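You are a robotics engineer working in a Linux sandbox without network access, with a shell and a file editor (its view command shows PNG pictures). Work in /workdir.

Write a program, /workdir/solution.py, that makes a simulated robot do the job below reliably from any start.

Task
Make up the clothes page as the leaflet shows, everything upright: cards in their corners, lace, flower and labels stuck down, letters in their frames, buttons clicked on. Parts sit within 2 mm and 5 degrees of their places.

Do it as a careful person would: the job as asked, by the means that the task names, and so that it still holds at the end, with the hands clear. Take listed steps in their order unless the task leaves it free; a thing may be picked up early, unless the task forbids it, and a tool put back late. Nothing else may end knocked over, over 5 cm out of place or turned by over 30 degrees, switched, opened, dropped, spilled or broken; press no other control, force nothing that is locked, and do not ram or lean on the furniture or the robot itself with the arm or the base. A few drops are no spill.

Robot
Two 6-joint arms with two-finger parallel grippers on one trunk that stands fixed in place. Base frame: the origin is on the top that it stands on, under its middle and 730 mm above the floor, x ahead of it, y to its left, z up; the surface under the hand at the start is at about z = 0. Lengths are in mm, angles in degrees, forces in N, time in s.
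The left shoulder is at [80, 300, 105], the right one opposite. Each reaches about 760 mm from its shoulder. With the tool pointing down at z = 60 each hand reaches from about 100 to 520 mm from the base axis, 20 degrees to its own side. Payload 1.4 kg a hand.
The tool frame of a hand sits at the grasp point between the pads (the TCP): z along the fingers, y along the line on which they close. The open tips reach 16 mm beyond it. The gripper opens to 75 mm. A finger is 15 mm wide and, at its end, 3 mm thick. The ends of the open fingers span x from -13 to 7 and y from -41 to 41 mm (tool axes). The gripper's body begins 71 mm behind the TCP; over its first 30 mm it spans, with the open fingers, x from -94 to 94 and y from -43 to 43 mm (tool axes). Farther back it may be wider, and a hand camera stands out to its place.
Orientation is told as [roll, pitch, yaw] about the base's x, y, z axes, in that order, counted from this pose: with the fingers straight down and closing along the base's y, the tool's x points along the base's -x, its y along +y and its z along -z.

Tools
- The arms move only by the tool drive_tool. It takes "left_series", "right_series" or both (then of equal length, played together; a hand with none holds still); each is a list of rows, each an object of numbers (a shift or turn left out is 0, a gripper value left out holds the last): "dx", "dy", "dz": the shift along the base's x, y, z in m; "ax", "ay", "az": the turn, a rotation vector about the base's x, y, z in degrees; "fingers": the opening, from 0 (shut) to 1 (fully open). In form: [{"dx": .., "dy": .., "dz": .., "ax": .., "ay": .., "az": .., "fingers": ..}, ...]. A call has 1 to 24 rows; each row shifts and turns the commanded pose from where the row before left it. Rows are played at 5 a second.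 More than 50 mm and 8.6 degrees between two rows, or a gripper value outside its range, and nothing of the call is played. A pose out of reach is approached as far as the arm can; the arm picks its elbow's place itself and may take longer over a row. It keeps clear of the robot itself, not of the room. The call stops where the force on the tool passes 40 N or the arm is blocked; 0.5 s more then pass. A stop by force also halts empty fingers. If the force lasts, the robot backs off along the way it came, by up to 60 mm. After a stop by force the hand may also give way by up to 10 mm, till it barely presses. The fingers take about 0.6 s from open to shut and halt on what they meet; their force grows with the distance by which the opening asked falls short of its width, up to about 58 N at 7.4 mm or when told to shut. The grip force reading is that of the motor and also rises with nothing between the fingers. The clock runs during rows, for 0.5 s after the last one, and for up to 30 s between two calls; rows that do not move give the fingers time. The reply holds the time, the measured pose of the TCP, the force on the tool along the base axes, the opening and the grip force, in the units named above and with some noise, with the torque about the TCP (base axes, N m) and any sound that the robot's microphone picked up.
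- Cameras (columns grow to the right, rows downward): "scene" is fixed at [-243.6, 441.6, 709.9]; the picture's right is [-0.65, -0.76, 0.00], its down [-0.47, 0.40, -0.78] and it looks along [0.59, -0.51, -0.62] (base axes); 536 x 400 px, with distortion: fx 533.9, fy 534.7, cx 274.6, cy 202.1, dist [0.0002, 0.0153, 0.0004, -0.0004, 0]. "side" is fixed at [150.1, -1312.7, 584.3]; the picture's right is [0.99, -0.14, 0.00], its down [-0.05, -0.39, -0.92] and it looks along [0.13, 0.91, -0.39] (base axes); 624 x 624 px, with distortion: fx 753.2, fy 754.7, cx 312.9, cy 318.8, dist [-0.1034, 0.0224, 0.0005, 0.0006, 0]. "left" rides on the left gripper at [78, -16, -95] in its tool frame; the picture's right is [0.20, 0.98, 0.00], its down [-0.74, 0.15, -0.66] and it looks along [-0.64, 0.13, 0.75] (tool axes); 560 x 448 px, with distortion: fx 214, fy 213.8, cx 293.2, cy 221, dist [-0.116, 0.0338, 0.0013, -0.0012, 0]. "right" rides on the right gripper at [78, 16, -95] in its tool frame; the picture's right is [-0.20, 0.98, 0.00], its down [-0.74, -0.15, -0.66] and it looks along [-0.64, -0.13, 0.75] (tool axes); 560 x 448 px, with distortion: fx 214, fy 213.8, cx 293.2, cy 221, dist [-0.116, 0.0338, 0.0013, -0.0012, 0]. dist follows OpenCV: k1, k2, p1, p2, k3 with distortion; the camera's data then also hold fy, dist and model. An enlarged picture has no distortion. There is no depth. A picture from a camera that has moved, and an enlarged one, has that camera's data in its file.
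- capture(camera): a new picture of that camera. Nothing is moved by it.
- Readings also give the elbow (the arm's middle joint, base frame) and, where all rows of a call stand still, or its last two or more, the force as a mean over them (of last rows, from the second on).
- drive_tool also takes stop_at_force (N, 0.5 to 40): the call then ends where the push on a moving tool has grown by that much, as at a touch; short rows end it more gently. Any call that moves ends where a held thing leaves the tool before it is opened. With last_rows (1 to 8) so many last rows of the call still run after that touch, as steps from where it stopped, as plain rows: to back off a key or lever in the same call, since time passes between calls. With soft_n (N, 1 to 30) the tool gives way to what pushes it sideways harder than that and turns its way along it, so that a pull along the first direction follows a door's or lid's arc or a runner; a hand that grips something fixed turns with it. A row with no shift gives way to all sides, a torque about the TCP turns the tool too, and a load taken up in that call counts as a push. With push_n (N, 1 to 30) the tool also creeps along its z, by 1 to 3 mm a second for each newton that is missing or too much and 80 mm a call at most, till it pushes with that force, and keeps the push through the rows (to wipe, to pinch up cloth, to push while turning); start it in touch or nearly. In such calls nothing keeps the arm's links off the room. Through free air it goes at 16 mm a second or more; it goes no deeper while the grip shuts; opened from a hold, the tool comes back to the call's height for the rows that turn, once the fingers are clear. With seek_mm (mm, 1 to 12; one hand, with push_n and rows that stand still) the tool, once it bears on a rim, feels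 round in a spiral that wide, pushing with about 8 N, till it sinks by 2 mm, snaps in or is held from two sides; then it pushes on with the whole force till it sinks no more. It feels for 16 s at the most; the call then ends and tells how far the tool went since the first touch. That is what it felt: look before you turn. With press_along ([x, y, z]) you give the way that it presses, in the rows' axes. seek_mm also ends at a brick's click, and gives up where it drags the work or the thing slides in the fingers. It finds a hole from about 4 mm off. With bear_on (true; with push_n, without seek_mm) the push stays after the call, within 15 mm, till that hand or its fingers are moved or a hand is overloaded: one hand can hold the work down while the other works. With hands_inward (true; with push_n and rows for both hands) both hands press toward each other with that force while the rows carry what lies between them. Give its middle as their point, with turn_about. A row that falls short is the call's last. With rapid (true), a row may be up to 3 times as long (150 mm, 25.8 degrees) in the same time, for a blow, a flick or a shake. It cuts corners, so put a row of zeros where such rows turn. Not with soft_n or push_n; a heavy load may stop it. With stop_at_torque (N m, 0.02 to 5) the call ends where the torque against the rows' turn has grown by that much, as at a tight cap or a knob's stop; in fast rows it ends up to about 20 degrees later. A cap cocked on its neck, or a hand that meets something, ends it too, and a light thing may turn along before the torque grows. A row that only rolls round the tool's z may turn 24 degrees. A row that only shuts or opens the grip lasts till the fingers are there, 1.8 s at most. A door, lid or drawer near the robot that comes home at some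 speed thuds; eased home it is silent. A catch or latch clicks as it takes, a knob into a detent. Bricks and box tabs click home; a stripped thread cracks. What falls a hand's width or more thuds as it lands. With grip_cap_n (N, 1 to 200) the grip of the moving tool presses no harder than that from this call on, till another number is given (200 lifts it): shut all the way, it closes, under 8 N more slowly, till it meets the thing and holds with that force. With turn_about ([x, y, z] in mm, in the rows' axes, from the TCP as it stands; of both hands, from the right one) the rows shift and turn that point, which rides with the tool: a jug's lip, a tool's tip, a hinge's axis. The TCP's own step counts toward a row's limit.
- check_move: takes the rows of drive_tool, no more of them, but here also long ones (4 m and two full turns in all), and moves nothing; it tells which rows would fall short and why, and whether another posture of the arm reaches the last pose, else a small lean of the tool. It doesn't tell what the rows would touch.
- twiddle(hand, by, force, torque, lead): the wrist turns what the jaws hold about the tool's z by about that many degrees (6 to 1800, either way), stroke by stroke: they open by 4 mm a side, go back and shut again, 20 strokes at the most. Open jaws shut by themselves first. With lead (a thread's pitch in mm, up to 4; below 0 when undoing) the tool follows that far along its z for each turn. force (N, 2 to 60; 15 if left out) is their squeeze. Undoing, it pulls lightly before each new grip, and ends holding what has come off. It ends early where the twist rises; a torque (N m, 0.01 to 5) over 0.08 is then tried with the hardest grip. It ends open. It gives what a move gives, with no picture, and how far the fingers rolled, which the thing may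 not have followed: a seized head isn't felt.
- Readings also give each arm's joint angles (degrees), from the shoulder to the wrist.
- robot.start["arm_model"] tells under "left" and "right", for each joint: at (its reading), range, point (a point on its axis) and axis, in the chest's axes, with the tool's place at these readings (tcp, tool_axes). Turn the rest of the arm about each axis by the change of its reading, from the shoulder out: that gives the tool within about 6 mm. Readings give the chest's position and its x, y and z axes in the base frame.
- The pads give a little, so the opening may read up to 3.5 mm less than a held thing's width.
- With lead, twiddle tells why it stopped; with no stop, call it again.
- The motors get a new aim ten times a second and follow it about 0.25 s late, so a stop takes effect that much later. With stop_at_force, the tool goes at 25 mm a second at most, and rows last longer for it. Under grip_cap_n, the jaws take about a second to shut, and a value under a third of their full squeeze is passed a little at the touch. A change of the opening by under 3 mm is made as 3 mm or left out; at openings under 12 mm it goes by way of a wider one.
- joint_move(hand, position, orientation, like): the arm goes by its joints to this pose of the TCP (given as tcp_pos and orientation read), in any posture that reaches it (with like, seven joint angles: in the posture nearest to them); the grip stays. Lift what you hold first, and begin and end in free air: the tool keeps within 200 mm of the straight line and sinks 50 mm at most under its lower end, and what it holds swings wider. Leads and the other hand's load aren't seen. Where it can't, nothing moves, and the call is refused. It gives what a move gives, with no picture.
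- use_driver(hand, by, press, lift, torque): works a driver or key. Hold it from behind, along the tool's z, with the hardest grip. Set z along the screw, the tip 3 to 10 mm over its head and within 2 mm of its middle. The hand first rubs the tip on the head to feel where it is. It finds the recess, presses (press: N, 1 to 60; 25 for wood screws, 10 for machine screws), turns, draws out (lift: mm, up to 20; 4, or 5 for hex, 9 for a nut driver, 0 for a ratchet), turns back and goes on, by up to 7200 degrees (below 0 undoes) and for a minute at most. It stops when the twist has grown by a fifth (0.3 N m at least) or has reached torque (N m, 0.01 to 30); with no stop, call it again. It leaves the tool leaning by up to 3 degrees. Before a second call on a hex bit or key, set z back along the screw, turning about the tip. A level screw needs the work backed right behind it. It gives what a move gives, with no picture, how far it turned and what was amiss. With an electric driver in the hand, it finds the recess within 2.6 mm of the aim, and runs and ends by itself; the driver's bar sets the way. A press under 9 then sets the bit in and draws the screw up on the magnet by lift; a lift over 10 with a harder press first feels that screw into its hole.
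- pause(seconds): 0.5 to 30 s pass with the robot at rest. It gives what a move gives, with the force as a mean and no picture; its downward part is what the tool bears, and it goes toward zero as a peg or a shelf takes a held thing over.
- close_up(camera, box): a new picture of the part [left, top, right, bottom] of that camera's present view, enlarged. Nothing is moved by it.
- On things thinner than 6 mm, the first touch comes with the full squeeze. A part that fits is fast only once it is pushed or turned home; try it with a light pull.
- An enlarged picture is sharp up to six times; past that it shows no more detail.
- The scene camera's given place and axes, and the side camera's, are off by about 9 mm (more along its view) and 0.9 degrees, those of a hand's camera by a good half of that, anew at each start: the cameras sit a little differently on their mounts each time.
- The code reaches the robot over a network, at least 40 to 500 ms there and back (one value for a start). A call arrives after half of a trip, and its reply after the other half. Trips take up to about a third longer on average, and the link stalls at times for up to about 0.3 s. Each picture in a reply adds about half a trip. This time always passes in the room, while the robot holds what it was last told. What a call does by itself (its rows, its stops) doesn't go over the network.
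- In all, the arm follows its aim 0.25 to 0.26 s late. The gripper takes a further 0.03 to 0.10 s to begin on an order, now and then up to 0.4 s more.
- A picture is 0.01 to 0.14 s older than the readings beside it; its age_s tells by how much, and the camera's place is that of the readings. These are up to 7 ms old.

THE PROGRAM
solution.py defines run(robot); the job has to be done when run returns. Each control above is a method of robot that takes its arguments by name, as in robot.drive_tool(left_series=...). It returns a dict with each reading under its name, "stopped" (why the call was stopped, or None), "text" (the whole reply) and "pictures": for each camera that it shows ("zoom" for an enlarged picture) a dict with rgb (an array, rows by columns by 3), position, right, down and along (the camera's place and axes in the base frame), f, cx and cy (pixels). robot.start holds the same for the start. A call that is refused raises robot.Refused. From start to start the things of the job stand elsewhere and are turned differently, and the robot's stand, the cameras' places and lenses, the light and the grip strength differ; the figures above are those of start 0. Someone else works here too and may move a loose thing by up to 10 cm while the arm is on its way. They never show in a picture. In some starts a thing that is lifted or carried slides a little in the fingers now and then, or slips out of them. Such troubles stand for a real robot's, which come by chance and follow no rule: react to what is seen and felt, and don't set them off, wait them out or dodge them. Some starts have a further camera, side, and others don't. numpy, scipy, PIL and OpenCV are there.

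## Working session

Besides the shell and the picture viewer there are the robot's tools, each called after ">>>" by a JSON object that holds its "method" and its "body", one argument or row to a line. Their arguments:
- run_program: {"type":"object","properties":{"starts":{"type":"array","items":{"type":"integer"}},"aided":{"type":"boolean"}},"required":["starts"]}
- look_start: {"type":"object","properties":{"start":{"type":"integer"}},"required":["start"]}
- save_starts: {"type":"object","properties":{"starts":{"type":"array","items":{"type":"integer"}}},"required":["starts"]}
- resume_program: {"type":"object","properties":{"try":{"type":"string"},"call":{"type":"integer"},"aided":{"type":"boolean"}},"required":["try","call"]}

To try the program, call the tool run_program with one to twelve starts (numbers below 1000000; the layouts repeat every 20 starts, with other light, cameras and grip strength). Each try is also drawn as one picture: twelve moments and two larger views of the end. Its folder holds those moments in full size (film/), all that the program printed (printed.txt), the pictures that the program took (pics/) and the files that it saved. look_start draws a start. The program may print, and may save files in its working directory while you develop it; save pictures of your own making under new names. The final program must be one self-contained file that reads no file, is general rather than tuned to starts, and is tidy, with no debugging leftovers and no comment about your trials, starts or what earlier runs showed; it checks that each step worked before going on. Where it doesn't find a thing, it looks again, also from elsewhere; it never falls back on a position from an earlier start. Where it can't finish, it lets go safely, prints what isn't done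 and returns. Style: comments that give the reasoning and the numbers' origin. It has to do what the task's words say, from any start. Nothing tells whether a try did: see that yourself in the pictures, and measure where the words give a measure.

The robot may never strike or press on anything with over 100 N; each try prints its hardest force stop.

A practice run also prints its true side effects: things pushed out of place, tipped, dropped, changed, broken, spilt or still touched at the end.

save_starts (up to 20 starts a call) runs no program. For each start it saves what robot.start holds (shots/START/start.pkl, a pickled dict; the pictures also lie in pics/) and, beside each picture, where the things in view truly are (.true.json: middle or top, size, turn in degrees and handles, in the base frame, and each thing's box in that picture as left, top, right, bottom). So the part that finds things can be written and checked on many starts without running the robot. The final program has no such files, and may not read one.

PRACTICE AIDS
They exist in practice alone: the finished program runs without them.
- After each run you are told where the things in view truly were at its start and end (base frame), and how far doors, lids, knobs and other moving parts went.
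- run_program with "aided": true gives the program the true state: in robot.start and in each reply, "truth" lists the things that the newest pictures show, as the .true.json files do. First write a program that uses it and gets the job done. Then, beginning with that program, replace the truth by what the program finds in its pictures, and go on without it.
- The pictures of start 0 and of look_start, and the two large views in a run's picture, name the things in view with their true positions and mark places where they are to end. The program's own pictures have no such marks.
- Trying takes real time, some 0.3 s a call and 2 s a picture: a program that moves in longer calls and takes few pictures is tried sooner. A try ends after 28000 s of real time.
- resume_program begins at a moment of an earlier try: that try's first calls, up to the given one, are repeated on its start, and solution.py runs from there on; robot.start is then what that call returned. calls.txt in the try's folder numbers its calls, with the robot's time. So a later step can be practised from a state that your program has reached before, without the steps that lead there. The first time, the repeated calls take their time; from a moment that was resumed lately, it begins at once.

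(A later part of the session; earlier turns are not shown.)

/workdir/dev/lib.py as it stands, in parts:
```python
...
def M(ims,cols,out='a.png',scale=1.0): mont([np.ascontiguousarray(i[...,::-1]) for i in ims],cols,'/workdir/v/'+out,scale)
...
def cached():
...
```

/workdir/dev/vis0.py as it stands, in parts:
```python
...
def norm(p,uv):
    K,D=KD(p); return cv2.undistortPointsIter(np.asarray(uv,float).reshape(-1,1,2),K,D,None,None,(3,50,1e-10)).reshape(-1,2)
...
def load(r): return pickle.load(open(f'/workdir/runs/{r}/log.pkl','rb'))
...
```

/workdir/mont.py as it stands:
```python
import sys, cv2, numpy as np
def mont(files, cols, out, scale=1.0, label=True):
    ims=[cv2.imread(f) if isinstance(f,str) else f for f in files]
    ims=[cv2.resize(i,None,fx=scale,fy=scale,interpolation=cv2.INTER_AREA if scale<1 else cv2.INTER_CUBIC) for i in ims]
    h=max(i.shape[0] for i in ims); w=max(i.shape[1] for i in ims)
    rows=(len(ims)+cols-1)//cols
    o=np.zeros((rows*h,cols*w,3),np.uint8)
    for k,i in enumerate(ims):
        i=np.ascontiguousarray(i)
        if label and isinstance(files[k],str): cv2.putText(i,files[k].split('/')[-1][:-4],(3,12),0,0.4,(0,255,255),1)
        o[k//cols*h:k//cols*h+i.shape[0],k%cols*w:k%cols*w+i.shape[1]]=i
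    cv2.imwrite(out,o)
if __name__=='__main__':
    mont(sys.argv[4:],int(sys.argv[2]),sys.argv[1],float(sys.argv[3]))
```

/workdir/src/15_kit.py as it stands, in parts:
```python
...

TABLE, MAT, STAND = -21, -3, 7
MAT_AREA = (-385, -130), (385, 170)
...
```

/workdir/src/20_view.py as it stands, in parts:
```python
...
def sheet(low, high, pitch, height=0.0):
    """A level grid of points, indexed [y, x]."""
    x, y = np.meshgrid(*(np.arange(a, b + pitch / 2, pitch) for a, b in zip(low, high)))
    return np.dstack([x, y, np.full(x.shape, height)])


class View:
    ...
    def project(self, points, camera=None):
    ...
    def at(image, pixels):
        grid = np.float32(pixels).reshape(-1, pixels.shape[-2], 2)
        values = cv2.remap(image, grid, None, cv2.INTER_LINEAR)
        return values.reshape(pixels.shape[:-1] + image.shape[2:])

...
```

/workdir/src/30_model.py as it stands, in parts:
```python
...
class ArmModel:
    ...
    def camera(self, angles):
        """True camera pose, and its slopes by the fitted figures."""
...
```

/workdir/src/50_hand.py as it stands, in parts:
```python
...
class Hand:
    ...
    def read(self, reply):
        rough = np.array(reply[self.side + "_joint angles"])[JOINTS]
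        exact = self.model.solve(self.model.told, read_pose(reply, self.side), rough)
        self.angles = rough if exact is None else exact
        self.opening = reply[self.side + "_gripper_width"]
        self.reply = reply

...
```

```bash
cd /workdir; cat src/40_room.py src/45_fingers.py src/50_hand.py
```

```text
# ---------------------------------------------------------------------------------------------
# What the hand must keep clear of
# ---------------------------------------------------------------------------------------------

FULL_OPENING = 75
FINGER_FRONT, FINGER_BACK = 5.7, -6.5    # the flat end of a finger, along the hand's x


def finger(opening, heights):
    """Points on the finger at +y, at these heights over its end. It is a plate with one upright
    edge and one at 45 degrees, 3 mm thick at the end and 24 mm at the root."""
    return np.array([(x, opening / 2 + y, -h) for h in heights
                     for x in np.linspace(FINGER_BACK - h, FINGER_FRONT, 3)
                     for y in (0, np.interp(h, (0, 28, 66), (2.8, 8, 24)))])


def hull(opening):
    """Points on the outside of fingers, gripper body, camera and wrist, in the hand frame."""
    one = finger(opening, (0, 3, 6, 10, 15, 21, 28, 36, 46, 56, 66))
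    body = itertools.product((-94, -60, -27, 6), np.linspace(-1, 1, 4) * max(45, opening / 2 + 24), (-72,))
    camera = itertools.product((55, 105), (-40, 0, 40), (-88, -140))
    wrist = itertools.product((-100, -44, 12), (-50, 50), (-180,))
    return np.vstack([one, one * (1, -1, 1), *body, *camera, *wrist])


class Room:
    """Height maps of the work place, one cell to the millimetre."""

    LOW, HIGH = np.array([-600, -330]), np.array([640, 400])

    def __init__(self, parts):
        self.parts = parts
        self.floor = np.full((self.HIGH - self.LOW + 1)[::-1], TABLE, np.float32)
        for areas, height in (([MAT_AREA], MAT), ([PAGE_AREA], 0), (STOPS, STOP_HEIGHT), (RIMS, RIM_HEIGHT),
                              ([bar(stud, 2) for stud in STUDS], STUD_HEIGHT)):
            for low, high in areas:
                cv2.rectangle(self.floor, self.cells(low), self.cells(high), height, -1)
        self.clutter = self.floor.copy()

    def cells(self, points):
        return np.int32(np.clip(np.asarray(points)[..., :2] + 0.5, self.LOW, self.HIGH) - self.LOW)

    def under(self, heights, points):
        cells = self.cells(points)
        return heights[cells[..., 1], cells[..., 0]]

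    def heights(self, margin, without=None):
        """The map with all known parts on it, each thing grown sideways by the margin."""
        heights = self.clutter.copy()
        known = [part.corners() for part in self.parts if part.pose is not None and part is not without]
        for corners in sorted(known, key=lambda points: points[:, 2].max()):
            cv2.fillConvexPoly(heights, cv2.convexHull(self.cells(corners)), corners[:, 2].max())
        return cv2.dilate(np.maximum(heights, self.clutter), np.ones((2 * margin + 1,) * 2, np.uint8))

    def headroom(self, heights, frames, points):
        """For each frame, how far its points could sink before one touches."""
        frames = np.float32(frames).reshape(-1, 4, 4)
        placed = np.float32(points) @ frames[:, :3, :3].transpose(0, 2, 1) + frames[:, None, :3, 3]
        return (placed[..., 2] - self.under(heights, placed)).min(axis=1)


def hide_gripper(view, fingertips, opening):
    """Marks the pixels that show the camera's own gripper."""
    pieces = [finger(opening, heights) * (1, side, 1) for side in (1, -1) for heights in ((0.6, 28), (28, 66, 80))]
    half = max(48, opening / 2 + 25)
    pieces.append(np.array(list(itertools.product((-94, 8), (-half, 0, half), (-68, -125)))))
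    for piece in pieces:
        pixels = view.project(apply(view.camera @ fingertips, piece))
        cv2.fillConvexPoly(view.clear, cv2.convexHull(np.int32(pixels)), 0)
    view.clear = cv2.erode(view.clear, disc(2 + view.focal[0] / 300), borderValue=0)


def measure_fingertips(view, fingertips, opening):
    """Corrects the hand frame in the camera by the dark fingertips in front of the light page."""
    # Seen from the camera, each rounded end peaks 1.8 mm out from its pad and 1.2 mm up.
    peaks = np.array([(FINGER_FRONT, side * (opening / 2 + 1.8), -1.2) for side in (1, -1)])
    window = sheet((-5, -5), (5, 5), 0.05)[..., [2, 0, 1]]
    found = []
    for peak in peaks:
        pixels = view.project(apply(view.camera @ fingertips, peak + window))
        grey = blur(view.at(view.rgb, pixels)[..., 1], 2)
        rows, columns = np.nonzero(cv2.threshold(grey, 0, 1, cv2.THRESH_BINARY_INV | cv2.THRESH_OTSU)[1])
        if not len(rows) or not 30 < rows.max() < 170:
            return fingertips
        found.append(pixels[rows.max(), int(columns[rows > rows.max() - 10].mean())])
    return robust_fit(lambda hand: (view.project(apply(view.camera @ hand, peaks)) - found).ravel(),
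                      fingertips, np.diag(np.array([1, 1, 1, 0.4, 0.4, 0.4]) ** -2), 0.8, rounds=12)


def page_white(view):
    """The colour that this camera gives to the page where it is well lit."""
    pixels = view.project(DOTS + (DOT_PITCH / 2, 0, 0))
    values = view.at(view.rgb, pixels)[view.at(view.clear, pixels) > 0].astype(np.float32) + BLACK
    return np.median(values[values[:, 1] >= np.median(values[:, 1])], axis=0)


# ---------------------------------------------------------------------------------------------
# One arm with its gripper and camera
# ---------------------------------------------------------------------------------------------

# The motors hold like springs of 80 N m/rad (arm) and 10 N m/rad (wrist); here in N mm/degree^2.
STIFFNESS = np.array([80, 80, 80, 10, 10, 10]) * 1000 * DEGREE ** 2
SHOULDER = np.eye(6)[1]


def pointing(place, yaw, tilt=0.0, lean=0.0):
    """Hand pose. At yaw 0 the jaws close along X and the camera looks on from -Y; a positive
    tilt lowers the camera's side."""
    down = np.array([[0, -1, 0], [-1, 0, 0], [0, 0, -1.0]])
    return pose(place, rot(0, 0, yaw) @ rot(0, lean, 0) @ rot(tilt, 0, 0) @ down)


class Hand:
    def __init__(self, robot, side, room):
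        self.robot, self.side, self.room = robot, side, room
        self.outward = 1 if side == "right" else -1
        self.model = ArmModel(robot.start, side)
        self.lens = View(robot.start["pictures"][side], np.eye(4))
        self.read(robot.start)
        self.aim = self.angles.copy()
        self.lag = np.zeros(6)
        self.load = np.zeros((0, 3))

    def read(self, reply):
        rough = np.array(reply[self.side + "_joint angles"])[JOINTS]
        exact = self.model.solve(self.model.told, read_pose(reply, self.side), rough)
        self.angles = rough if exact is None else exact
        self.opening = reply[self.side + "_gripper_width"]
        self.reply = reply

    def drive(self, path, opening=None, **options):
        """Leads the motors' aim through these angles, one row each."""
        rows, last = [], self.model.told(self.aim)[0]
        for angles in path:
            tool = self.model.told(angles)[0]
            step = gap(last, tool)
            count = int(max(norm(step[:3]) / 49, norm(step[3:]) / 8.5)) + 1
            values = np.r_[step[:3] / 1000, step[3:]] / count
            rows += [dict(zip(("dx", "dy", "dz", "ax", "ay", "az"), values.tolist())) for _ in range(count)]
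            last = tool
        if opening is not None:
            rows[0]["fingers"] = float(np.clip(opening / FULL_OPENING, 0, 1))
        self.aim = np.array(path[-1])
        for first in range(0, len(rows), 24):
            self.read(self.robot.drive_tool(**{self.side + "_series": rows[first:first + 24]}, **options))

    def travel(self, goal, opening=None):
        """Goes to a pose in free air, by the joints, lifted at the shoulder over what is in the way."""
        end = self.model.postures(goal)[0]
        step = gap(self.model.hand(self.aim)[0], goal)
        count = int(max(norm(step[:3]) / 35, np.abs(end - self.aim).max() / 7.5, norm(step[3:]) / 7.5)) + 2
        path = np.linspace(self.aim, end, 3 * count + 1)
        hands, slopes = zip(*map(self.model.hand, path))
        points = np.vstack([hull(max(self.opening, opening or 0)), self.load])
        short = np.clip(14 - self.room.headroom(self.room.heights(10), hands, points), 0, 80)
        lift = np.minimum(np.maximum.accumulate(short), np.maximum.accumulate(short[::-1])[::-1])
        lift = maximum_filter1d(lift, 7) / np.array(slopes)[:, 2, 1]
        path = list((path + np.outer(lift, SHOULDER))[::3])
        self.drive(path[:int(lift[0] < -1)] + path + [end] * 2, opening)

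    def look(self, box=None, learn=True):
        if box is None:
            self.shown = self.robot.capture(camera=self.side); picture = self.shown["pictures"][self.side]
        else:
            self.shown = self.robot.close_up(camera=self.side, box=[int(b) for b in box]); picture = self.shown["pictures"]["zoom"]
        tool = camera_pose(picture) @ inverse(self.model.mount)
        self.angles = self.model.solve(self.model.told, tool, self.angles)
        camera, slopes = self.model.camera(self.angles)
        view = View(picture, camera)
        if not self.model.sightings:
            view.dots = 99 * find_page(view)
        else:
            doubt = self.model.scatter(slopes) + slopes @ self.model.doubt @ slopes.T
            if len(self.model.sightings) < 5:
                find_page(view)
            view.dots = fit_dots(view, find_dots(view, 104), np.linalg.inv(doubt))
        view.miss = gap(camera, view.camera)
        if learn and view.dots > 30:
            self.model.learn(self.angles, view.camera)
        return view

    def box(self, points, margin=8):
        """The zoom box that shows these points of the room."""
        pixels = self.lens.project(points, self.model.camera(self.angles)[0])
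        low, high = pixels.min(axis=0) - margin, pixels.max(axis=0) + margin
        half = self.lens.size / 2 * np.clip(((high - low) / self.lens.size).max(), 1 / 6, 0.7)
        middle = np.clip((low + high) / 2, half, self.lens.size - half)
        return np.r_[middle - half, middle + half]

    def vantage(self, spot, height, yaw, freedom=30):
        """The best hand pose that can be had for looking down on a spot, past the fingers, from
        about this height and side; None if there is none."""
        turns = list(itertools.product(np.arange(-freedom, freedom + 1, 15), (-10, 0, 10, 20, 30, 40)))
        shifts = list(itertools.product((0.15, 0.35, 0.55, 0.8, 1.1), (0, -25, 25, 50)))
        eye = inverse(self.model.fingertips)[:3, 3]
        hands, costs = [], []
        for turn, tilt in turns:
            axes = pointing(spot, yaw + turn, tilt)[:3, :3]
            ahead = rot(0, 0, yaw + turn)[:, 1]
            for slant, extra in shifts:
                if 2 < np.degrees(np.arctan(slant)) - tilt < 24:
                    hands.append(pose(spot + (height + extra) * (UP - slant * ahead) - axes @ eye, axes))
                    costs.append(abs(turn) / 4 + abs(tilt) / 2 + 40 * abs(slant - 0.35) + abs(extra) / 2)
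        room = self.room.headroom(self.room.heights(8), hands, np.vstack([hull(self.opening), self.load]))
        costs = np.where((self.model.spare(hands) > 3) & (room > 15), costs, np.inf)
        return hands[costs.argmin()] if np.isfinite(costs.min()) else None

    def calibrate(self):
        out = self.outward
        for x, y, z, yaw, tilt, lean in ((50, -40, 80, 10, 0, 0), (20, -50, 65, 0, 0, 0), (70, -20, 65, 50, 10, 8),
                                         (60, 0, 50, 95, 25, 0), (50, 20, 50, 135, 0, -8), (30, 0, 40, 90, -10, 0),
                                         (20, -20, 40, 40, 25, -10), (10, -30, 50, -40, -5, 10),
                                         (0, -10, 50, -55, 20, 0), (0, 0, 35, 0, 25, 0)):
            goal = pointing((out * x, y, z), out * yaw, tilt, out * lean)
            nearer = [moved(goal, (out * 8 * k, -6 * k, 0)) for k in range(25)]
            reached = self.model.spare(nearer) > 4
            if reached.any():
                self.travel(nearer[reached.argmax()], 12)
                self.look([130, 20, 460, 284])

    def park(self):
        foot = apply(self.model.stand(), self.model.points[0])
        self.travel(pointing((foot[0] + self.outward * 150, foot[1] + 150, 120), -self.outward * 45, 15))
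```

```bash
cd /workdir; cat dev/lib.py dev/guard.py dev/shim0.py dev/e7.py dev/e8.py
```

```text
import os
os.environ['OMP_NUM_THREADS']=os.environ['OPENBLAS_NUM_THREADS']='1'
import sys, glob, pickle, time, json; sys.path[:0]=['/workdir/dev','/workdir']
for f in sorted(glob.glob('/workdir/src/*.py')): exec(compile(open(f).read(),f,'exec'))
from mont import mont
from vis0 import grid as gridlab, save, load
np.set_printoptions(precision=2, suppress=True, linewidth=170)
def start(i): return pickle.load(open(f'/workdir/shots/{i}/start.pkl','rb'))
def orth(v,F,x0,x1,y0,y1,res,step=None,lab=1,gain=1):
    o=cv2.remap(v.rgb,np.float32(v.project(apply(F,sheet((x0,y0),(x1,y1),res)[::-1]))),None,cv2.INTER_CUBIC)
    o=np.clip(o*float(gain),0,255).astype(np.uint8)
    return gridlab(o,x0,y1,res,step,lab) if step else o
def M(ims,cols,out='a.png',scale=1.0): mont([np.ascontiguousarray(i[...,::-1]) for i in ims],cols,'/workdir/v/'+out,scale)
def views7():
    log=load('007_start0'); S=start(0); E=pickle.load(open('/workdir/dev/err0.pkl','rb')); V={}; models={}
    for s in E: models[s]=ArmModel(S,s); models[s].errors=E[s]
    for k,e in enumerate(log):
        if e['kind']!='pic': continue
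        m=models[e['side']]; q=m.solve(m.told,camera_pose(e['pic'])@inverse(m.mount),e['q']); c,sl=m.camera(q); v=View(e['pic'],c)
        v.n=fit_dots(v,find_dots(v,104),np.linalg.inv(m.scatter(sl))); v.e=e; V[k]=v
        if e['tag']=='n': last=v
        elif not v.n and last.n: v.camera=last.camera
    return V,models
def getview(e):
    v=View.__new__(View); v.__dict__.update(e['view']); v.rgb=cv2.imdecode(v.rgb,1); v.clear=np.ones(v.rgb.shape[:2],np.uint8); v.e=e; return v
S10=(1,2,6,7,9,12,14,16,18)
def pics(run,*t): return [getview(e) for e in load(run) if e['kind']=='pic' and tuple(e['tag'][:len(t)])==t]
def truth(s):
    T=pickle.load(open(f'/workdir/runs/010_start{s}/start.pkl','rb'))['truth']; Y=[t for t in T if t['name']=='style card'][0]['centre'][1]-205
    return [dict(t,p=np.array([Y-t['centre'][1],t['centre'][0]-338,t['centre'][2]-21.])) for t in T]
def prepared(run):
    V=pics(run); W={}; Tp={}
    for side in ('left','right'):
        mine=[v for v in V if v.e['side']==side]
        t=[v for v in mine if v.e['tag']==('tips',)][0]; Tp[side]=measure_fingertips(t,t.e['tips'],t.e['w'])
        for v in mine: v.tips=Tp[side]; hide_gripper(v,Tp[side],v.e['w'])
        w=np.median([page_white(v) for v in mine if v.e['tag']==('cal',) and v.dots],axis=0)
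        for v in mine: v.white=w
    return V
NAMES='outfit floral style brands lace flower grey red black C L O T H E S'.split()
def draw(v,part,F,crop=True,txt='',size=240,gain=1.3):
    i=np.clip(v.rgb*float(gain),0,255).astype(np.uint8); p,o,r=part.shape.edges(apply(inverse(F),v.camera[:3,3])); px=v.project(apply(F,p))
    c=(px.max(0)+px.min(0))/2; h=(px.max(0)-px.min(0)).max()*.65; k=size/2/h
    i=cv2.warpAffine(i,np.array([[k,0,size/2-k*c[0]],[0,k,size/2-k*c[1]]]),(size,size))
    for q,b in zip((px-c)*k+size/2,r): i[int(round(q[1])),int(round(q[0]))]=(255,255,0) if b else (0,255,255)
    cv2.putText(i,txt,(2,12),0,.42,(255,255,255),1); return i
def cached():
    f='/tmp/v10.pkl'
    if not os.path.exists(f): pickle.dump({s:[(v.tips,v.white) for v in prepared(f'010_start{s}')] for s in S10},open(f,'wb'))
    C=pickle.load(open(f,'rb'))
    for s in S10:
        V=pics(f'010_start{s}')
        for v,(t,w) in zip(V,C[s]):
            v.tips,v.white=t,w
            if v.e['tag'][0]!='cal': hide_gripper(v,t,v.e['w'])
        yield s,V,truth(s)

import threading as _th, time as _time, os as _os, sys as _sys, faulthandler as _fh
_BEAT=[_time.process_time()]; _T0=_time.time(); _LIMIT=[3300]; _ONKILL=[]
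def _watch():
    while True:
        _th.Event().wait(5)
        if _time.process_time()-_BEAT[0]>90 or _time.time()-_T0>_LIMIT[0]:
            print('WATCHDOG',round(_time.time()-_T0),flush=True)
            try:
                import traceback
                for f in _sys._current_frames().values(): print(''.join(traceback.format_stack(f)[-4:]),flush=True)
                for f in _ONKILL: f()
            finally: _os._exit(1)
_th.Thread(target=_watch,daemon=True).start()

import pickle, time
np.set_printoptions(precision=2, suppress=True, linewidth=170)
LOG=[]; SEEN={}
_drive=Hand.drive; _look=Hand.look
def drive(s,path,opening=None,**o):
    _drive(s,path,opening,**o); r=s.reply; _BEAT[0]=time.process_time()
    LOG.append(dict(kind='move',side=s.side,aim=s.aim.copy(),q=s.angles.copy(),tag=TAG[0],reply={k:v for k,v in dict(r).items() if k!='pictures'}))
def look(s,*a,**k):
    v=_look(s,*a,**k); _BEAT[0]=time.process_time()
    d=dict(v.__dict__); d.pop('clear'); d['rgb']=cv2.imencode('.jpg',v.rgb,[1,97,cv2.IMWRITE_JPEG_SAMPLING_FACTOR,cv2.IMWRITE_JPEG_SAMPLING_FACTOR_444])[1]
    LOG.append(dict(kind='pic',side=s.side,aim=s.aim.copy(),q=s.angles.copy(),tag=TAG[0],view=d,w=s.opening,errors=s.model.errors.copy(),tips=s.model.fingertips.copy(),truth=s.shown.get('truth')))
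    for t in s.shown.get('truth') or []: SEEN[(t['name'],tuple(t['centre']))]=t
    return v
Hand.drive=drive; Hand.look=look; TAG=['cal']
def tag(*a): TAG[0]=a
def run(robot):
    try: job(robot)
    finally: pickle.dump(LOG,open('log.pkl','wb')); pickle.dump(dict(robot.start),open('start.pkl','wb'))
_ONKILL.append(lambda: pickle.dump(LOG,open('log.pkl','wb')))
def job(robot):
    Y=[t for t in robot.start['truth'] if t['name']=='style card'][0]['centre'][1]-205
    def P(c): return np.array([Y-c[1],c[0]-338,c[2]-21.0])
    L,R=Hand(robot,'left'),Hand(robot,'right')
    def reach(h,goal):
        sh=apply(h.model.stand(),h.model.points[0])
        while h.model.spare(goal)[0]<4:
            d=sh[:2]-goal[:2,3]; goal=moved(goal,np.r_[8*d/norm(d)*(1 if norm(d)>220 else -1),0])
        return goal
    def park(h):
        sh=apply(h.model.stand(),h.model.points[0]); o=1 if h is R else -1
        h.travel(pointing((sh[0]+o*170,sh[1]+170,110),-o*45))
    park(L)
    for h,o in ((R,1),(L,-1)):
        tag('cal'); h.calibrate(); m=h.model
        m.fingertips=inverse(m.mount@moved(np.eye(4),m.errors[14:]))@pose((0,0,16))
        tag('tips'); h.travel(pointing((-14,-68,22),0)); h.look([215,135,385,271])
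        for x,y,yaw,tilt in ((120,120,10,10),(130,20,10,0),(130,-120,10,-5),(360,-110,-10,-5),(360,20,-10,0),(360,130,-10,10)):
            tag('survey'); h.travel(reach(h,pointing((o*x,y,100),o*yaw,tilt)),15); h.look(learn=False); h.look([100,0,480,304])
        if h is R:
            tag('leaf'); h.travel(reach(h,pointing((130,100,100),0,15)),75); h.look([215,150,385,286],learn=False)
        park(h)
    buttons=[P(t['centre']) for t in SEEN.values() if 'snap' in t['name'] or 'button' in t['name']]
    print({t['name'] for t in SEEN.values()},len(buttons))
    BOX=[190,90,410,266]
    def where(h): return h.look(BOX).camera@h.model.fingertips
    def servo(h,goal,tol=0.6,ztol=0.7):
        for k in range(5):
            h.settle(goal); e=gap(h.model.hand(h.angles)[0],goal)
            if norm(e[:2])<tol and abs(e[2])<ztol: break
        return where(h)
    def touch(h):
        J=h.model.hand(h.angles)[1]
        for k in range(6):
            q=h.aim+np.eye(6)[1]*(-3)/J[2,1]; h.drive([(q+h.aim)/2]+[q]*3)
            if h.reply[h.side+'_mean force'][2]>1.5: break
        return h.aim.copy()
    def snd(h): return [l for l in h.reply['text'].split('\n') if not l.startswith(('left','right','chest','t:'))]+[h.reply['stopped'] or '']
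    def pp(h,name,a,b,thick,width,yaw,tilt,force,press,clear=1.2,pull=0,yaw0=None):
        up=clear-thick/2+5.7*abs(np.sin(tilt*DEGREE))
        A=pointing(np.add(a,(0,0,up)),yaw if yaw0 is None else yaw0,tilt); B=pointing(np.add(b,(0,0,up)),yaw,tilt)
        if h.model.spare([A,B,raised(A,35),raised(B,35)]).min()<1: print(name,'unreachable'); return
        tag(name,'hover'); h.travel(raised(A,50)); h.travel(raised(A,30),min(75,width+20)); where(h)
        tag(name,'at'); h.settle(raised(A,8)); H=servo(h,A,1.0)
        off=inverse(A)@H
        tag(name,'shut'); h.grip(0,force); where(h); w=h.opening; gf=h.reply[h.side+'_gripper_force']
        tag(name,'lift'); h.travel(raised(A,40)); where(h)
        tag(name,'over'); h.travel(raised(B,35)); s=snd(h); where(h)
        tag(name,'near'); h.settle(raised(B@off,10)); servo(h,raised(B@off,2 if pull and name[:3]!='but' else 5.5))
        tag(name,'touch'); q=touch(h); H=where(h); out=[name,'w',w,gf,h.opening,s,'touch',gap(B@off,H)[:3]]
        for F in press:
            tag(name,'press',F); f=h.press(q,F); out+=['| F',round(f,1),round(gap(B@off,h.model.hand(h.angles)[0])[2],1)]+[x for x in snd(h) if x]
            if pull:
                tag(name,'pull',F); f=h.press(q,-pull); H=where(h); out+=['pull',round(f,1),round(gap(B@off,H)[2],1)]+[x for x in snd(h) if x]
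                h.press(q,0)
        h.press(q,0)
        tag(name,'open'); h.grip(width+7); where(h)
        tag(name,'done'); h.travel(raised(B,35)); where(h)
        print(*out)
    for name,a,b,tilt in (('outfit',(-205,115),(-57,26),20),('floral',(-330,15),(29,26),28),('style',(-205,15),(-57,-54),0),('brands',(-330,115),(29,-54),20)):
        pp(L,name,(*a,6.5),(*b,2.5),5,57,-90,tilt,12,[5])
    pp(L,'lace',(-310,-80,6),(29,26,7),4,20,-90,28,15,[0,8],pull=8)
    pp(L,'flower',(-195,-80,12),(11,26,17),16,27,-90,25,12,[0,8],clear=6,pull=8)
    park(L)
    for name,x,y,pr,pl in (('grey',260,-37,[0,3,6,10],8),('red',345,-54,[10],14),('black',175,-71,[10],22)):
        pp(R,name,(x,0,7),(21,y,8),6,40,0,0 if Y<-40 else 15,25,pr,pull=pl)
    for k,(c,y) in enumerate(zip(buttons[:2],(46,-74))):
        pp(R,'button%d'%k,c,(86,y,5),10,16,45,0,50,[4,8,12,17,23,30],clear=2,pull=0,yaw0=0)
_LIMIT[0]=1500
def job(robot):
    Y=[t for t in robot.start['truth'] if t['name']=='style card'][0]['centre'][1]-205
    def P(c): return np.array([Y-c[1],c[0]-338,c[2]-21.0])
    room=Room([]); G=sheet(room.LOW,room.HIGH,1)
    room.clutter=np.float32(np.maximum(room.clutter,np.where(abs(G[...,0])<260,(G[...,1]-190)*1.8-21,-21))); room.clutter[G[...,0]>450]=30
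    room.clutter=np.maximum(room.clutter,12); del G
    L,R=Hand(robot,'left',room),Hand(robot,'right',room)
    things=[(t['name'],P(t['centre']),max(t['size'])) for t in robot.start['truth']]
    L.park()
    for h,o in ((R,1),(L,-1)):
        tag('cal'); h.calibrate(); m=h.model
        m.fingertips=inverse(m.mount@moved(np.eye(4),m.errors[14:]))@pose((0,0,16))
        tag('tips'); h.travel(pointing((-14+o*43,-72,27),0),38); h.look([240,155,360,251])
        spots=np.array([(o*x,y,-3.) for x,y in ((100,140),(130,-10),(130,-150),(360,-150),(360,0),(330,150))])
        for k,s in enumerate(spots):
            g=h.vantage(s,210,o*(10 if k<3 else -5))
            if g is None: print('no vantage',s); continue
            tag('survey',k); h.travel(g,12); h.look()
            for i,(n,c,d) in enumerate(things):
                if o*c[0]>0 and norm(spots-c,axis=1).argmin()==k:
                    tag('far',i); h.look(h.box(c+np.c_[SIGNS*(d/2+6),np.zeros(4)]),learn=False)
        for i,(n,c,d) in sorted(enumerate(things),key=lambda t:-abs(t[1][1][0])):
            if o*c[0]>0:
                g=h.vantage(c,135,(o*70 if i<6 else 0 if i<9 else 45*(i%3-1)),45)
                if g is None: print('no vantage',n,c); continue
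                tag('near',i); h.travel(g,min(75,d+14)); h.look(h.box(c+np.c_[SIGNS*(d/2+6),np.zeros(4)]),learn=False)
        if h is R:
            for x in (330,200):
                tag('buttons',x); g=h.vantage(np.array([x,-140,-10.]),160,70,45)
                if g is not None:
                    h.travel(g,12)
                    for b in ([60,0,310,200],[270,0,520,200]): h.look(b,learn=False)
            tag('leaf'); h.travel(h.vantage(np.array([130,130,0.]),200,0),75); h.look([225,150,385,278],learn=False)
        tag('park'); h.park()
    print('cpu',round(time.process_time()),'wall',round(time.time()-_T0))
```

View /workdir/start0/pics/000_scene.png

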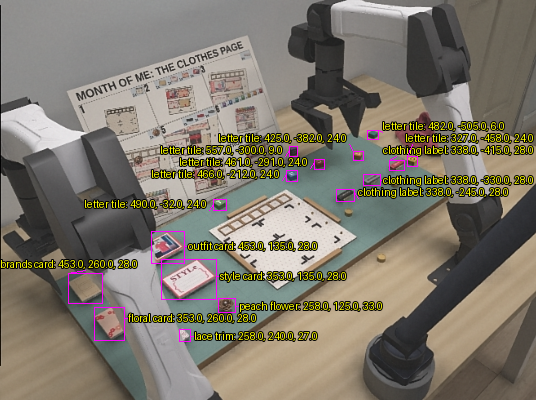

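```bash
cd /workdir; ls shots; ls shots/1 shots/1/pics; ls runs/010_start1 runs/010_start1/film; ls /tmp/*.pkl; python - <<'E'
import json,glob
for s in range(20):
    seen={}
    for f in glob.glob(f'shots/{s}/pics/*.true.json'):
        T=json.load(open(f))
        T=T if isinstance(T,list) else T.get('things',T)
        for t in T: seen[t['name']]=t
    Y=seen['style card']['centre'][1]-205
    print(s,Y,' '.join(f"{n.split()[-1] if n.split()[0] in('tile','letter') else n}({Y-t['centre'][1]},{t['centre'][0]-338},{t['centre'][2]-21},y{t.get('yaw')},t{t.get('tilt')})" for n,t in seen.items() if 'card' not in n and 'label' not in n and 'lace' not in n and 'flower' not in n))
E
```

```text
0
1
10
11
12
13
14
15
16
17
18
19
2
3
4
5
6
7
8
9
shots/1:
pics
start.pkl

shots/1/pics:
000_left.json
000_left.png
000_left.true.json
000_right.json
000_right.png
000_right.true.json
000_scene.json
000_scene.png
000_scene.true.json
000_side.json
000_side.png
000_side.true.json
runs/010_start1:
calls.txt
film
film.png
log.pkl
pics
printed.txt
solution.py
start.pkl

runs/010_start1/film:
00_0s.png
01_12s.png
02_31s.png
03_42s.png
04_54s.png
05_74s.png
06_90s.png
07_110s.png
08_125s.png
09_140s.png
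10_167s.png
11_181s.png
/tmp/err0.pkl
/tmp/faces.pkl
/tmp/v10.pkl
0 -70.0 tile(230.0,219.0,-12.0,y71.0,t90)
1 -70.0 tile(261.0,128.0,3.0,y87.0,t0)
2 -20.0 tile(248.0,122.0,3.0,y86.0,t0)
3 30.0 tile(387.0,98.0,3.0,y106.0,t0)
4 -70.0 tile(298.0,186.0,-15.0,y-90.0,t0)
5 -20.0 tile(383.0,113.0,3.0,y-150.0,t0)
6 -70.0 tile(280.0,64.0,3.0,y-18.0,t0)
7 -70.0 tile(243.0,158.0,3.0,y76.0,t0)
8 -20.0 tile(230.0,130.0,3.0,y-94.0,t0)
9 -120.0 tile(232.0,64.0,3.0,y-116.0,t0)
10 -70.0 tile(237.0,156.0,3.0,y55.0,t0)
11 -70.0 tile(385.0,59.0,3.0,y51.0,t0) snap button(144.0,-93.0,2.0,y126.0,t0)
12 -120.0 tile(379.0,85.0,3.0,y81.0,t0)
13 -20.0 tile(386.0,93.0,3.0,y-76.0,t0)
14 -70.0 tile(411.0,118.0,-12.0,y-35.0,t90)
15 -120.0 tile(419.0,141.0,-15.0,y-51.0,t180)
16 -20.0 tile(432.0,91.0,-15.0,y72.0,t180)
17 -70.0 tile(375.0,166.0,3.0,y155.0,t0)
18 -70.0 tile(277.0,187.0,-12.0,y40.0,t90)
19 -70.0 tile(371.0,188.0,-15.0,y-171.0,t0)
```

```bash
cd /workdir; python - <<'E'
import json,glob,collections
cnt=collections.Counter()
for s in range(20):
    seen={}
    for f in glob.glob(f'shots/{s}/pics/*.true.json'):
        T=json.load(open(f))
        T=T if isinstance(T,list) else T.get('things',T)
        for t in T: seen[(t['name'],tuple(t['centre']))]=t
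    Y=[t for t in seen.values() if t['name']=='style card'][0]['centre'][1]-205
    tl=[t for t in seen.values() if 'tile' in t['name'] or 'button' in t['name']]
    for t in tl: cnt[(t['name'],t.get('tilt'))]+=1
    print(s,int(Y),' '.join(f"{t['name'][0]}({Y-t['centre'][1]:.0f},{t['centre'][0]-338:.0f},{t['centre'][2]-21:.0f},y{t.get('yaw'):.0f},t{t.get('tilt')})" for t in tl))
print(cnt)
T=json.load(open('shots/0/pics/000_scene.true.json')); print(json.dumps(T)[:2500])
E
```

```text
0 -70 l(221,123,3,y74,t0) l(312,87,3,y-59,t0) l(388,-11,3,y11,t0) l(-38,152,3,y-87,t0) l(435,144,-15,y-175,t180) l(142,128,3,y-100,t0) l(230,219,-12,y71,t90)
1 -70 l(420,50,-15,y-57,t180) l(361,171,3,y76,t0) l(298,142,3,y6,t0) l(130,41,3,y-77,t0) l(353,91,3,y19,t0) l(188,146,3,y179,t0) l(261,128,3,y87,t0)
2 -20 l(250,187,-12,y-121,t90) l(405,-41,-12,y-102,t90) l(339,142,3,y-42,t0) l(179,39,3,y-113,t0) l(378,161,3,y13,t0) l(128,156,3,y-104,t0) l(248,122,3,y86,t0)
3 30 l(362,184,-12,y-88,t90) l(291,168,3,y63,t0) l(404,-10,-12,y-5,t90) l(138,54,3,y-145,t0) l(255,58,3,y-41,t0) l(67,127,3,y92,t0) l(387,98,3,y106,t0)
4 -70 l(370,52,3,y-88,t0) l(225,155,3,y120,t0) l(376,130,3,y12,t0) l(-95,158,3,y121,t0) l(342,104,3,y74,t0) l(121,140,3,y-75,t0) l(298,186,-15,y-90,t0)
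5 -20 l(230,167,3,y127,t0) l(323,150,3,y-94,t0) l(368,73,3,y109,t0) l(178,31,3,y-146,t0) l(246,99,3,y-100,t0) l(177,70,3,y-106,t0) l(383,113,3,y-150,t0)
6 -70 l(456,113,-15,y-159,t0) l(326,91,3,y146,t0) l(403,146,-11,y119,t40) l(-118,146,3,y-136,t0) l(311,140,3,y32,t0) l(119,156,3,y109,t0) l(280,64,3,y-18,t0)
7 -70 l(368,140,3,y111,t0) l(407,95,-15,y-65,t0) l(290,134,3,y-33,t0) l(54,156,3,y22,t0) l(324,186,-12,y-47,t90) l(-20,125,3,y-77,t0) l(243,158,3,y76,t0)
8 -20 l(428,-6,-15,y-23,t180) l(338,153,3,y140,t0) l(251,168,3,y-138,t0) l(75,140,3,y38,t0) l(380,151,3,y-154,t0) l(-27,127,3,y174,t0) l(230,130,3,y-94,t0)
9 -120 l(415,105,-15,y88,t180) l(368,51,3,y-131,t0) l(272,47,3,y-41,t0) l(-141,97,3,y-144,t0) l(334,166,3,y31,t0) l(-46,164,3,y115,t0) l(232,64,3,y-116,t0)
10 -70 l(228,37,3,y51,t0) l(375,187,-12,y91,t90) l(292,202,-15,y-69,t180) l(50,155,3,y-16,t0) l(296,120,3,y-61,t0) l(114,143,3,y158,t0) l(237,156,3,y55,t0)
11 -70 l(282,84,3,y103,t0) l(353,169,3,y-46,t0) l(291,172,3,y82,t0) l(-97,138,3,y14,t0) l(375,100,3,y31,t0) l(125,140,3,y-9,t0) l(385,59,3,y51,t0) s(144,-93,2,y126,t0)
12 -120 l(381,125,3,y-127,t0) l(320,117,3,y-119,t0) l(249,74,3,y-55,t0) l(-32,126,3,y-65,t0) l(389,198,-12,y69,t90) l(-106,140,3,y12,t0) l(379,85,3,y81,t0)
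13 -20 l(333,107,3,y30,t0) l(271,103,3,y-32,t0) l(385,127,3,y10,t0) l(44,153,3,y-80,t0) l(370,44,3,y-127,t0) l(127,100,3,y-103,t0) l(386,93,3,y-76,t0)
14 -70 l(237,33,3,y-23,t0) l(381,49,3,y-12,t0) l(337,164,3,y-90,t0) l(-43,134,3,y134,t0) l(400,-21,-11,y-90,t37) l(51,138,3,y170,t0) l(411,118,-12,y-35,t90)
15 -120 l(247,39,3,y-135,t0) l(250,125,3,y-95,t0) l(387,165,3,y119,t0) l(37,141,3,y-132,t0) l(256,204,-15,y96,t180) l(167,62,3,y26,t0) l(419,141,-15,y-51,t180)
16 -20 l(410,109,-12,y169,t90) l(398,182,-15,y-147,t0) l(265,112,3,y128,t0) l(6,129,3,y10,t0) l(285,56,3,y-145,t0) l(180,35,3,y-78,t0) l(432,91,-15,y72,t180)
17 -70 l(322,81,3,y173,t0) l(384,-33,3,y35,t0) l(264,121,3,y176,t0) l(92,153,3,y-58,t0) l(280,34,3,y-139,t0) l(211,106,3,y162,t0) l(375,166,3,y155,t0)
18 -70 l(427,-4,-15,y144,t180) l(336,56,3,y-78,t0) l(386,102,3,y159,t0) l(30,159,3,y-137,t0) l(325,104,3,y40,t0) l(-24,132,3,y-113,t0) l(277,187,-12,y40,t90)
19 -70 l(294,45,3,y-157,t0) l(317,190,-12,y141,t90) l(277,165,3,y8,t0) l(59,137,3,y-52,t0) l(387,63,3,y38,t0) l(140,150,3,y-149,t0) l(371,188,-15,y-171,t0)
Counter({('letter tile', 0): 117, ('letter tile', 90): 12, ('letter tile', 180): 9, ('letter tile', 40): 1, ('snap button', 0): 1, ('letter tile', 37): 1})
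{"time_s": 0.0, "things": [{"name": "outfit card", "centre": [453.0, 135.0, 28.0], "size": [76.0, 57.0, 5.0], "yaw": -90.0, "tilt": 0, "foot_top_z": [25.0, 30.0], "box": [151, 231, 184, 263]}, {"name": "floral card", "centre": [353.0, 260.0, 28.0], "size": [76.0, 57.0, 5.0], "yaw": -90.0, "tilt": 0, "foot_top_z": [25.0, 30.0], "box": [94, 307, 124, 340]}, {"name": "style card", "centre": [353.0, 135.0, 28.0], "size": [76.0, 57.0, 5.0], "yaw": -90.0, "tilt": 0, "foot_top_z": [25.0, 30.0], "box": [161, 259, 216, 299]}, {"name": "brands card", "centre": [453.0, 260.0, 28.0], "size": [76.0, 57.0, 5.0], "yaw": -90.0, "tilt": 0, "foot_top_z": [25.0, 30.0], "box": [68, 273, 102, 303]}, {"name": "lace trim", "centre": [258.0, 240.0, 27.0], "size": [74.0, 20.0, 4.0], "yaw": -90.0, "tilt": 0, "foot_top_z": [25.0, 29.0], "box": [179, 329, 190, 341]}, {"name": "peach flower", "centre": [258.0, 125.0, 33.0], "size": [27.0, 27.0, 16.0], "yaw": -90.0, "tilt": 0, "foot_top_z": [25.0, 42.0], "box": [218, 298, 235, 312]}, {"name": "clothing label", "centre": [338.0, -330.0, 28.0], "size": [40.0, 13.0, 6.0], "yaw": -90.0, "tilt": 0, "foot_top_z": [25.0, 31.0], "box": [363, 174, 380, 185]}, {"name": "clothing label", "centre": [338.0, -415.0, 28.0], "size": [40.0, 13.0, 6.0], "yaw": -90.0, "tilt": 0, "foot_top_z": [25.0, 31.0], "box": [389, 160, 404, 170]}, {"name": "clothing label", "centre": [338.0, -245.0, 28.0], "size": [40.0, 13.0, 6.0], "yaw": -90.0, "tilt": 0, "foot_top_z": [25.0, 31.0], "box": [336, 189, 354, 201]}, {"name": "letter tile", "centre": [461.0, -291.0, 24.0], "size": [18.0, 18.0, 12.0], "yaw": 74.0, "tilt": 0, "foot_top_z": [18.0, 30.0], "box": [314, 159, 324, 169]}, {"name": "letter tile", "centre": [425.0, -382.0, 24.0], "size": [18.0, 18.0, 12.0], "yaw": -59.0, "tilt":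 0, "foot_top_z": [18.0, 30.0], "box": [353, 151, 363, 160]}, {"name": "letter tile", "centre": [327.0, -458.0, 24.0], "size": [18.0, 18.0, 12.0], "yaw": 11.0, "tilt": 0, "foot_top_z": [18.0, 30.0], "box": [407, 156, 417, 166]}, {"name": "letter tile", "centre": [490.0, -32.0, 24.0], "size": [18.0, 18.0, 12.0], "yaw": -87.0, "tilt": 0, "foot_top_z": [18.0, 30.0], "box": [213, 199, 226, 210]}, {"name": "letter tile", "centre": [482.0, -505.0, 6.0], "size": [18.0, 18.0, 12.0], "yaw": -175.0, "tilt": 180, "foot_top_z": [0.0, 12.0], "box": [367, 130, 378, 139]}, {"name": "letter tile", "centre": [466.0, -212.0, 24.0], "size": [18.0, 18.0, 12.0], "yaw": -100.0, "tilt": 0, "foot_top_z": [18.0, 
```

View /workdir/runs/009_start0/film.png

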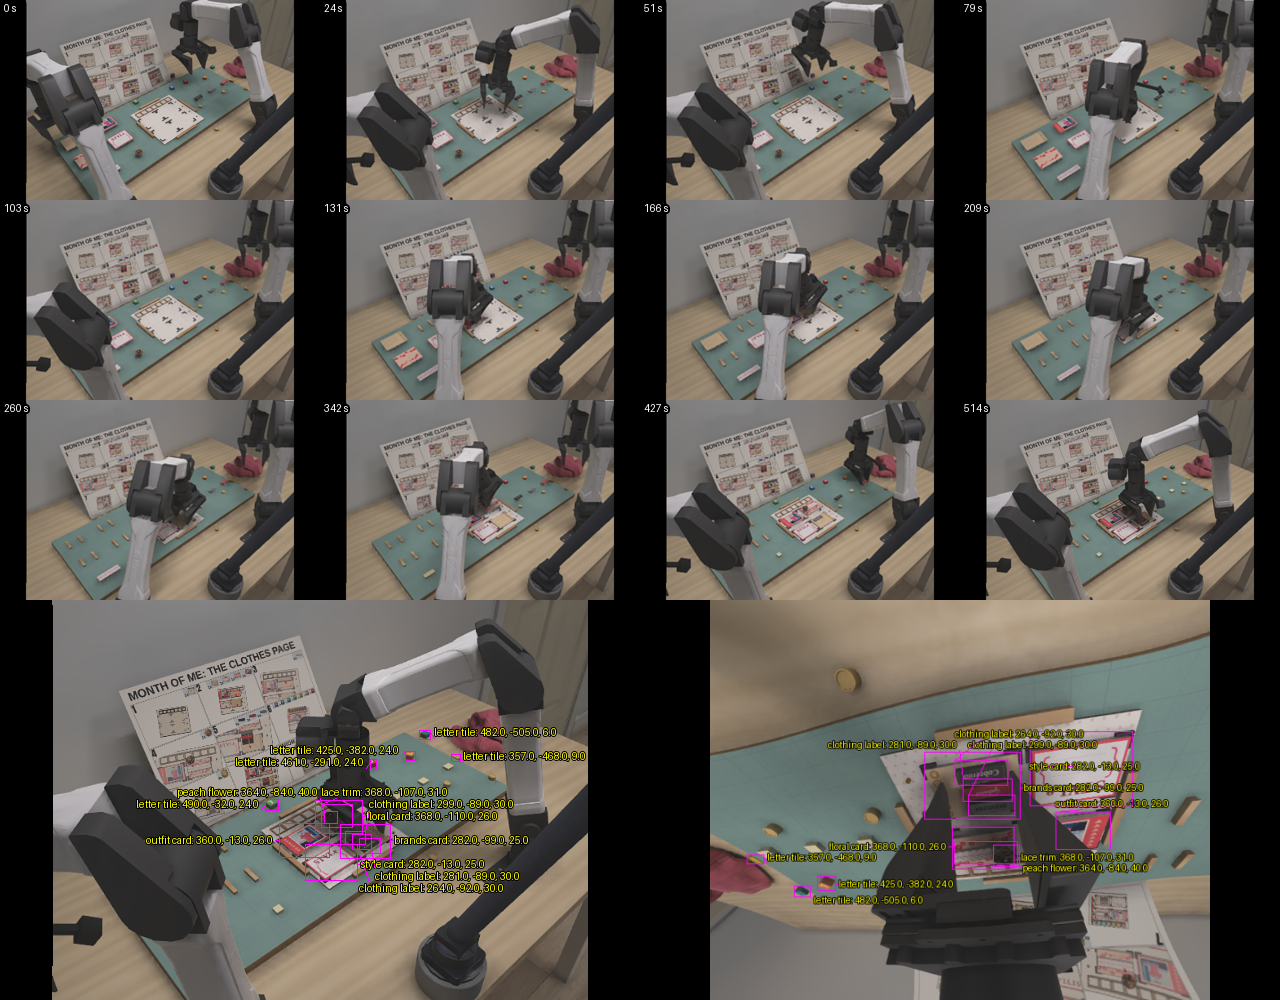

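```bash
cd /workdir; sed -i 's/^TABLE, MAT, STAND = -21, -3, 7/TABLE, MAT, STAND = -22, -4, 3/' src/15_kit.py
cat > /tmp/a.py <<'E'
exec(open('/workdir/dev/lib.py').read())
ims=[]
for s,V,T in cached():
    if s not in (2,6,16): continue
    G=sheet((-520,-260),(560,300),1,MAT)[::-1]; best=np.zeros(G.shape[:2]); out=np.zeros(G.shape,np.uint8)
    for v in V:
        if v.e['tag'][0]!='survey': continue
        px=v.project(G); c=v.at(v.rgb,px); ok=v.at(v.clear,px)>0; w=ok/norm(G-v.camera[:3,3],axis=2)
        m=w>best; out[m]=np.clip(c[m]/v.white*230,0,255); best[m]=w[m]
    ims.append(gridlab(out,-520,300,1,100,1))
M(ims,1)
E
timeout 300 python /tmp/a.py
```

```text
(no output)
```

View /workdir/v/a.png

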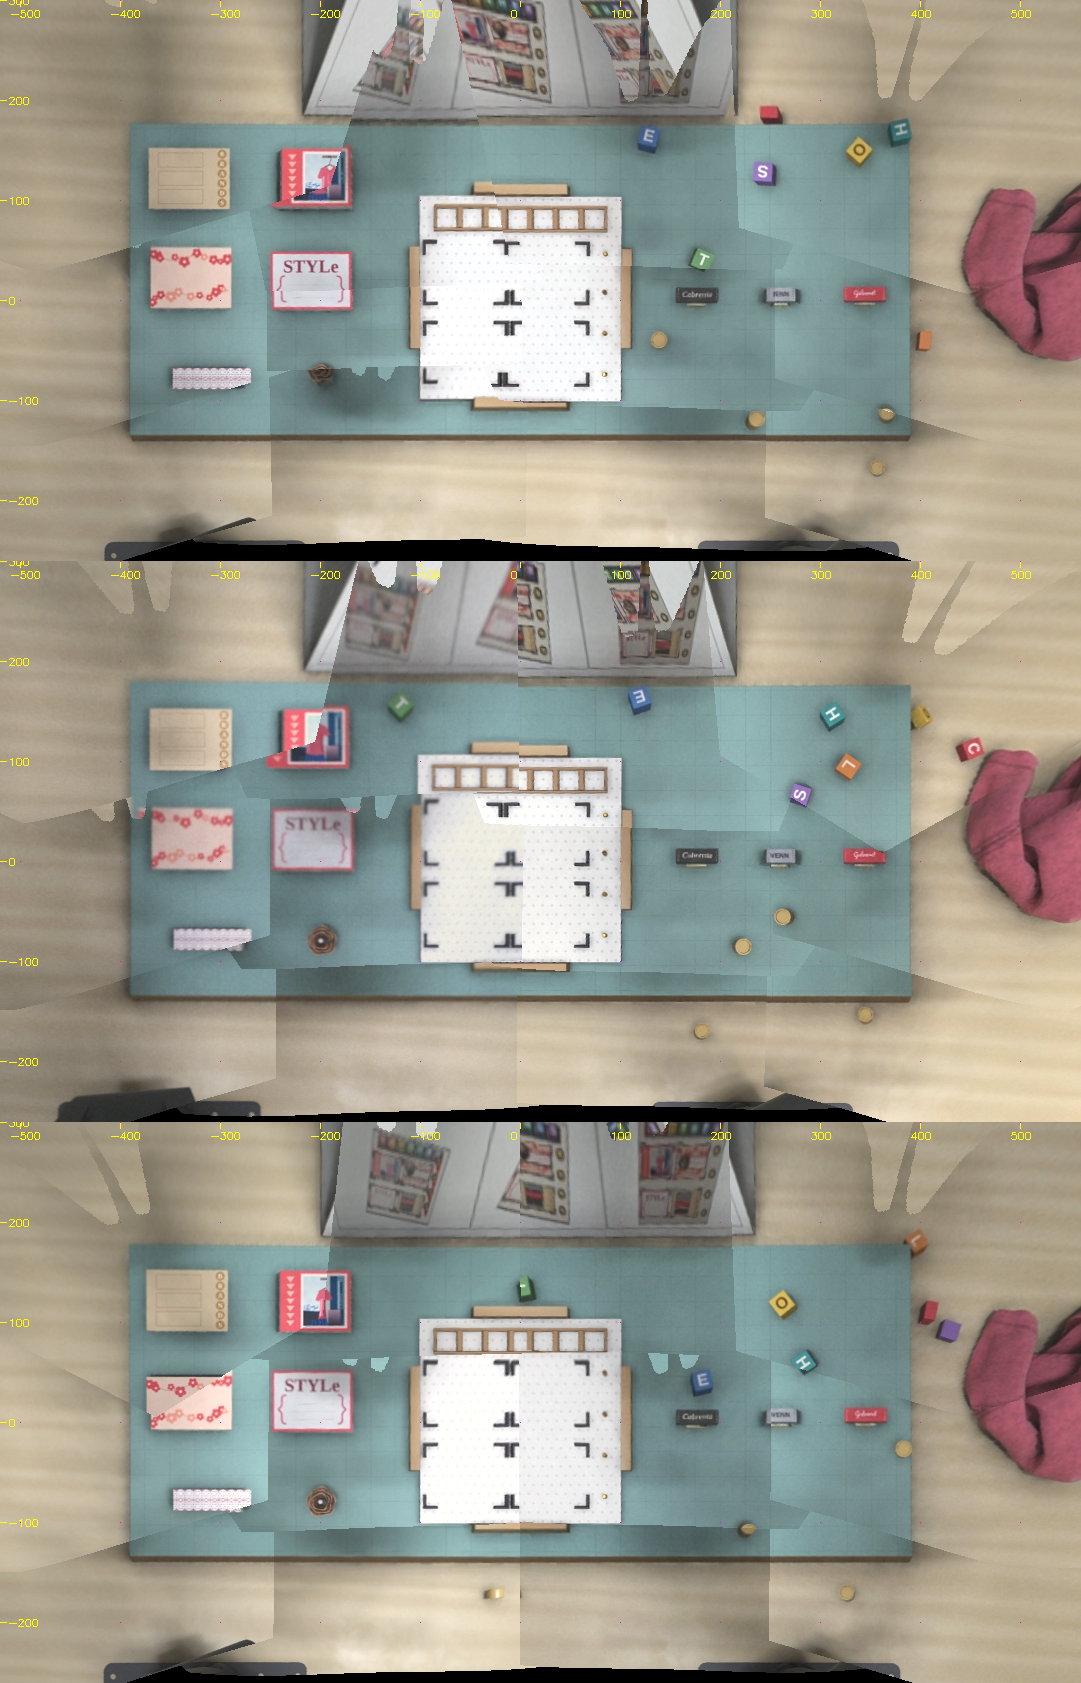

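```bash
cd /workdir; cat > /tmp/a.py <<'E'
exec(open('/workdir/dev/lib.py').read())
ims=[]
for s,V,T in cached():
    G=sheet((-60,-215),(440,0),.7,-5)[::-1]; best=np.zeros(G.shape[:2]); out=np.zeros(G.shape,np.uint8)
    for v in V:
        if v.e['tag'][0] not in('survey','buttons'): continue
        px=v.project(G); c=v.at(v.rgb,px); ok=v.at(v.clear,px)>0; w=ok*v.focal[0]/norm(G-v.camera[:3,3],axis=2)
        m=w>best; out[m]=np.clip(c[m]/v.white*250,0,255); best[m]=w[m]
    o=gridlab(out,-60,0,.7,50,1); cv2.putText(o,str(s),(30,60),0,1,(255,0,0),2); ims.append(o)
M(ims,2)
E
timeout 300 python /tmp/a.py
```

```text
(no output)
```

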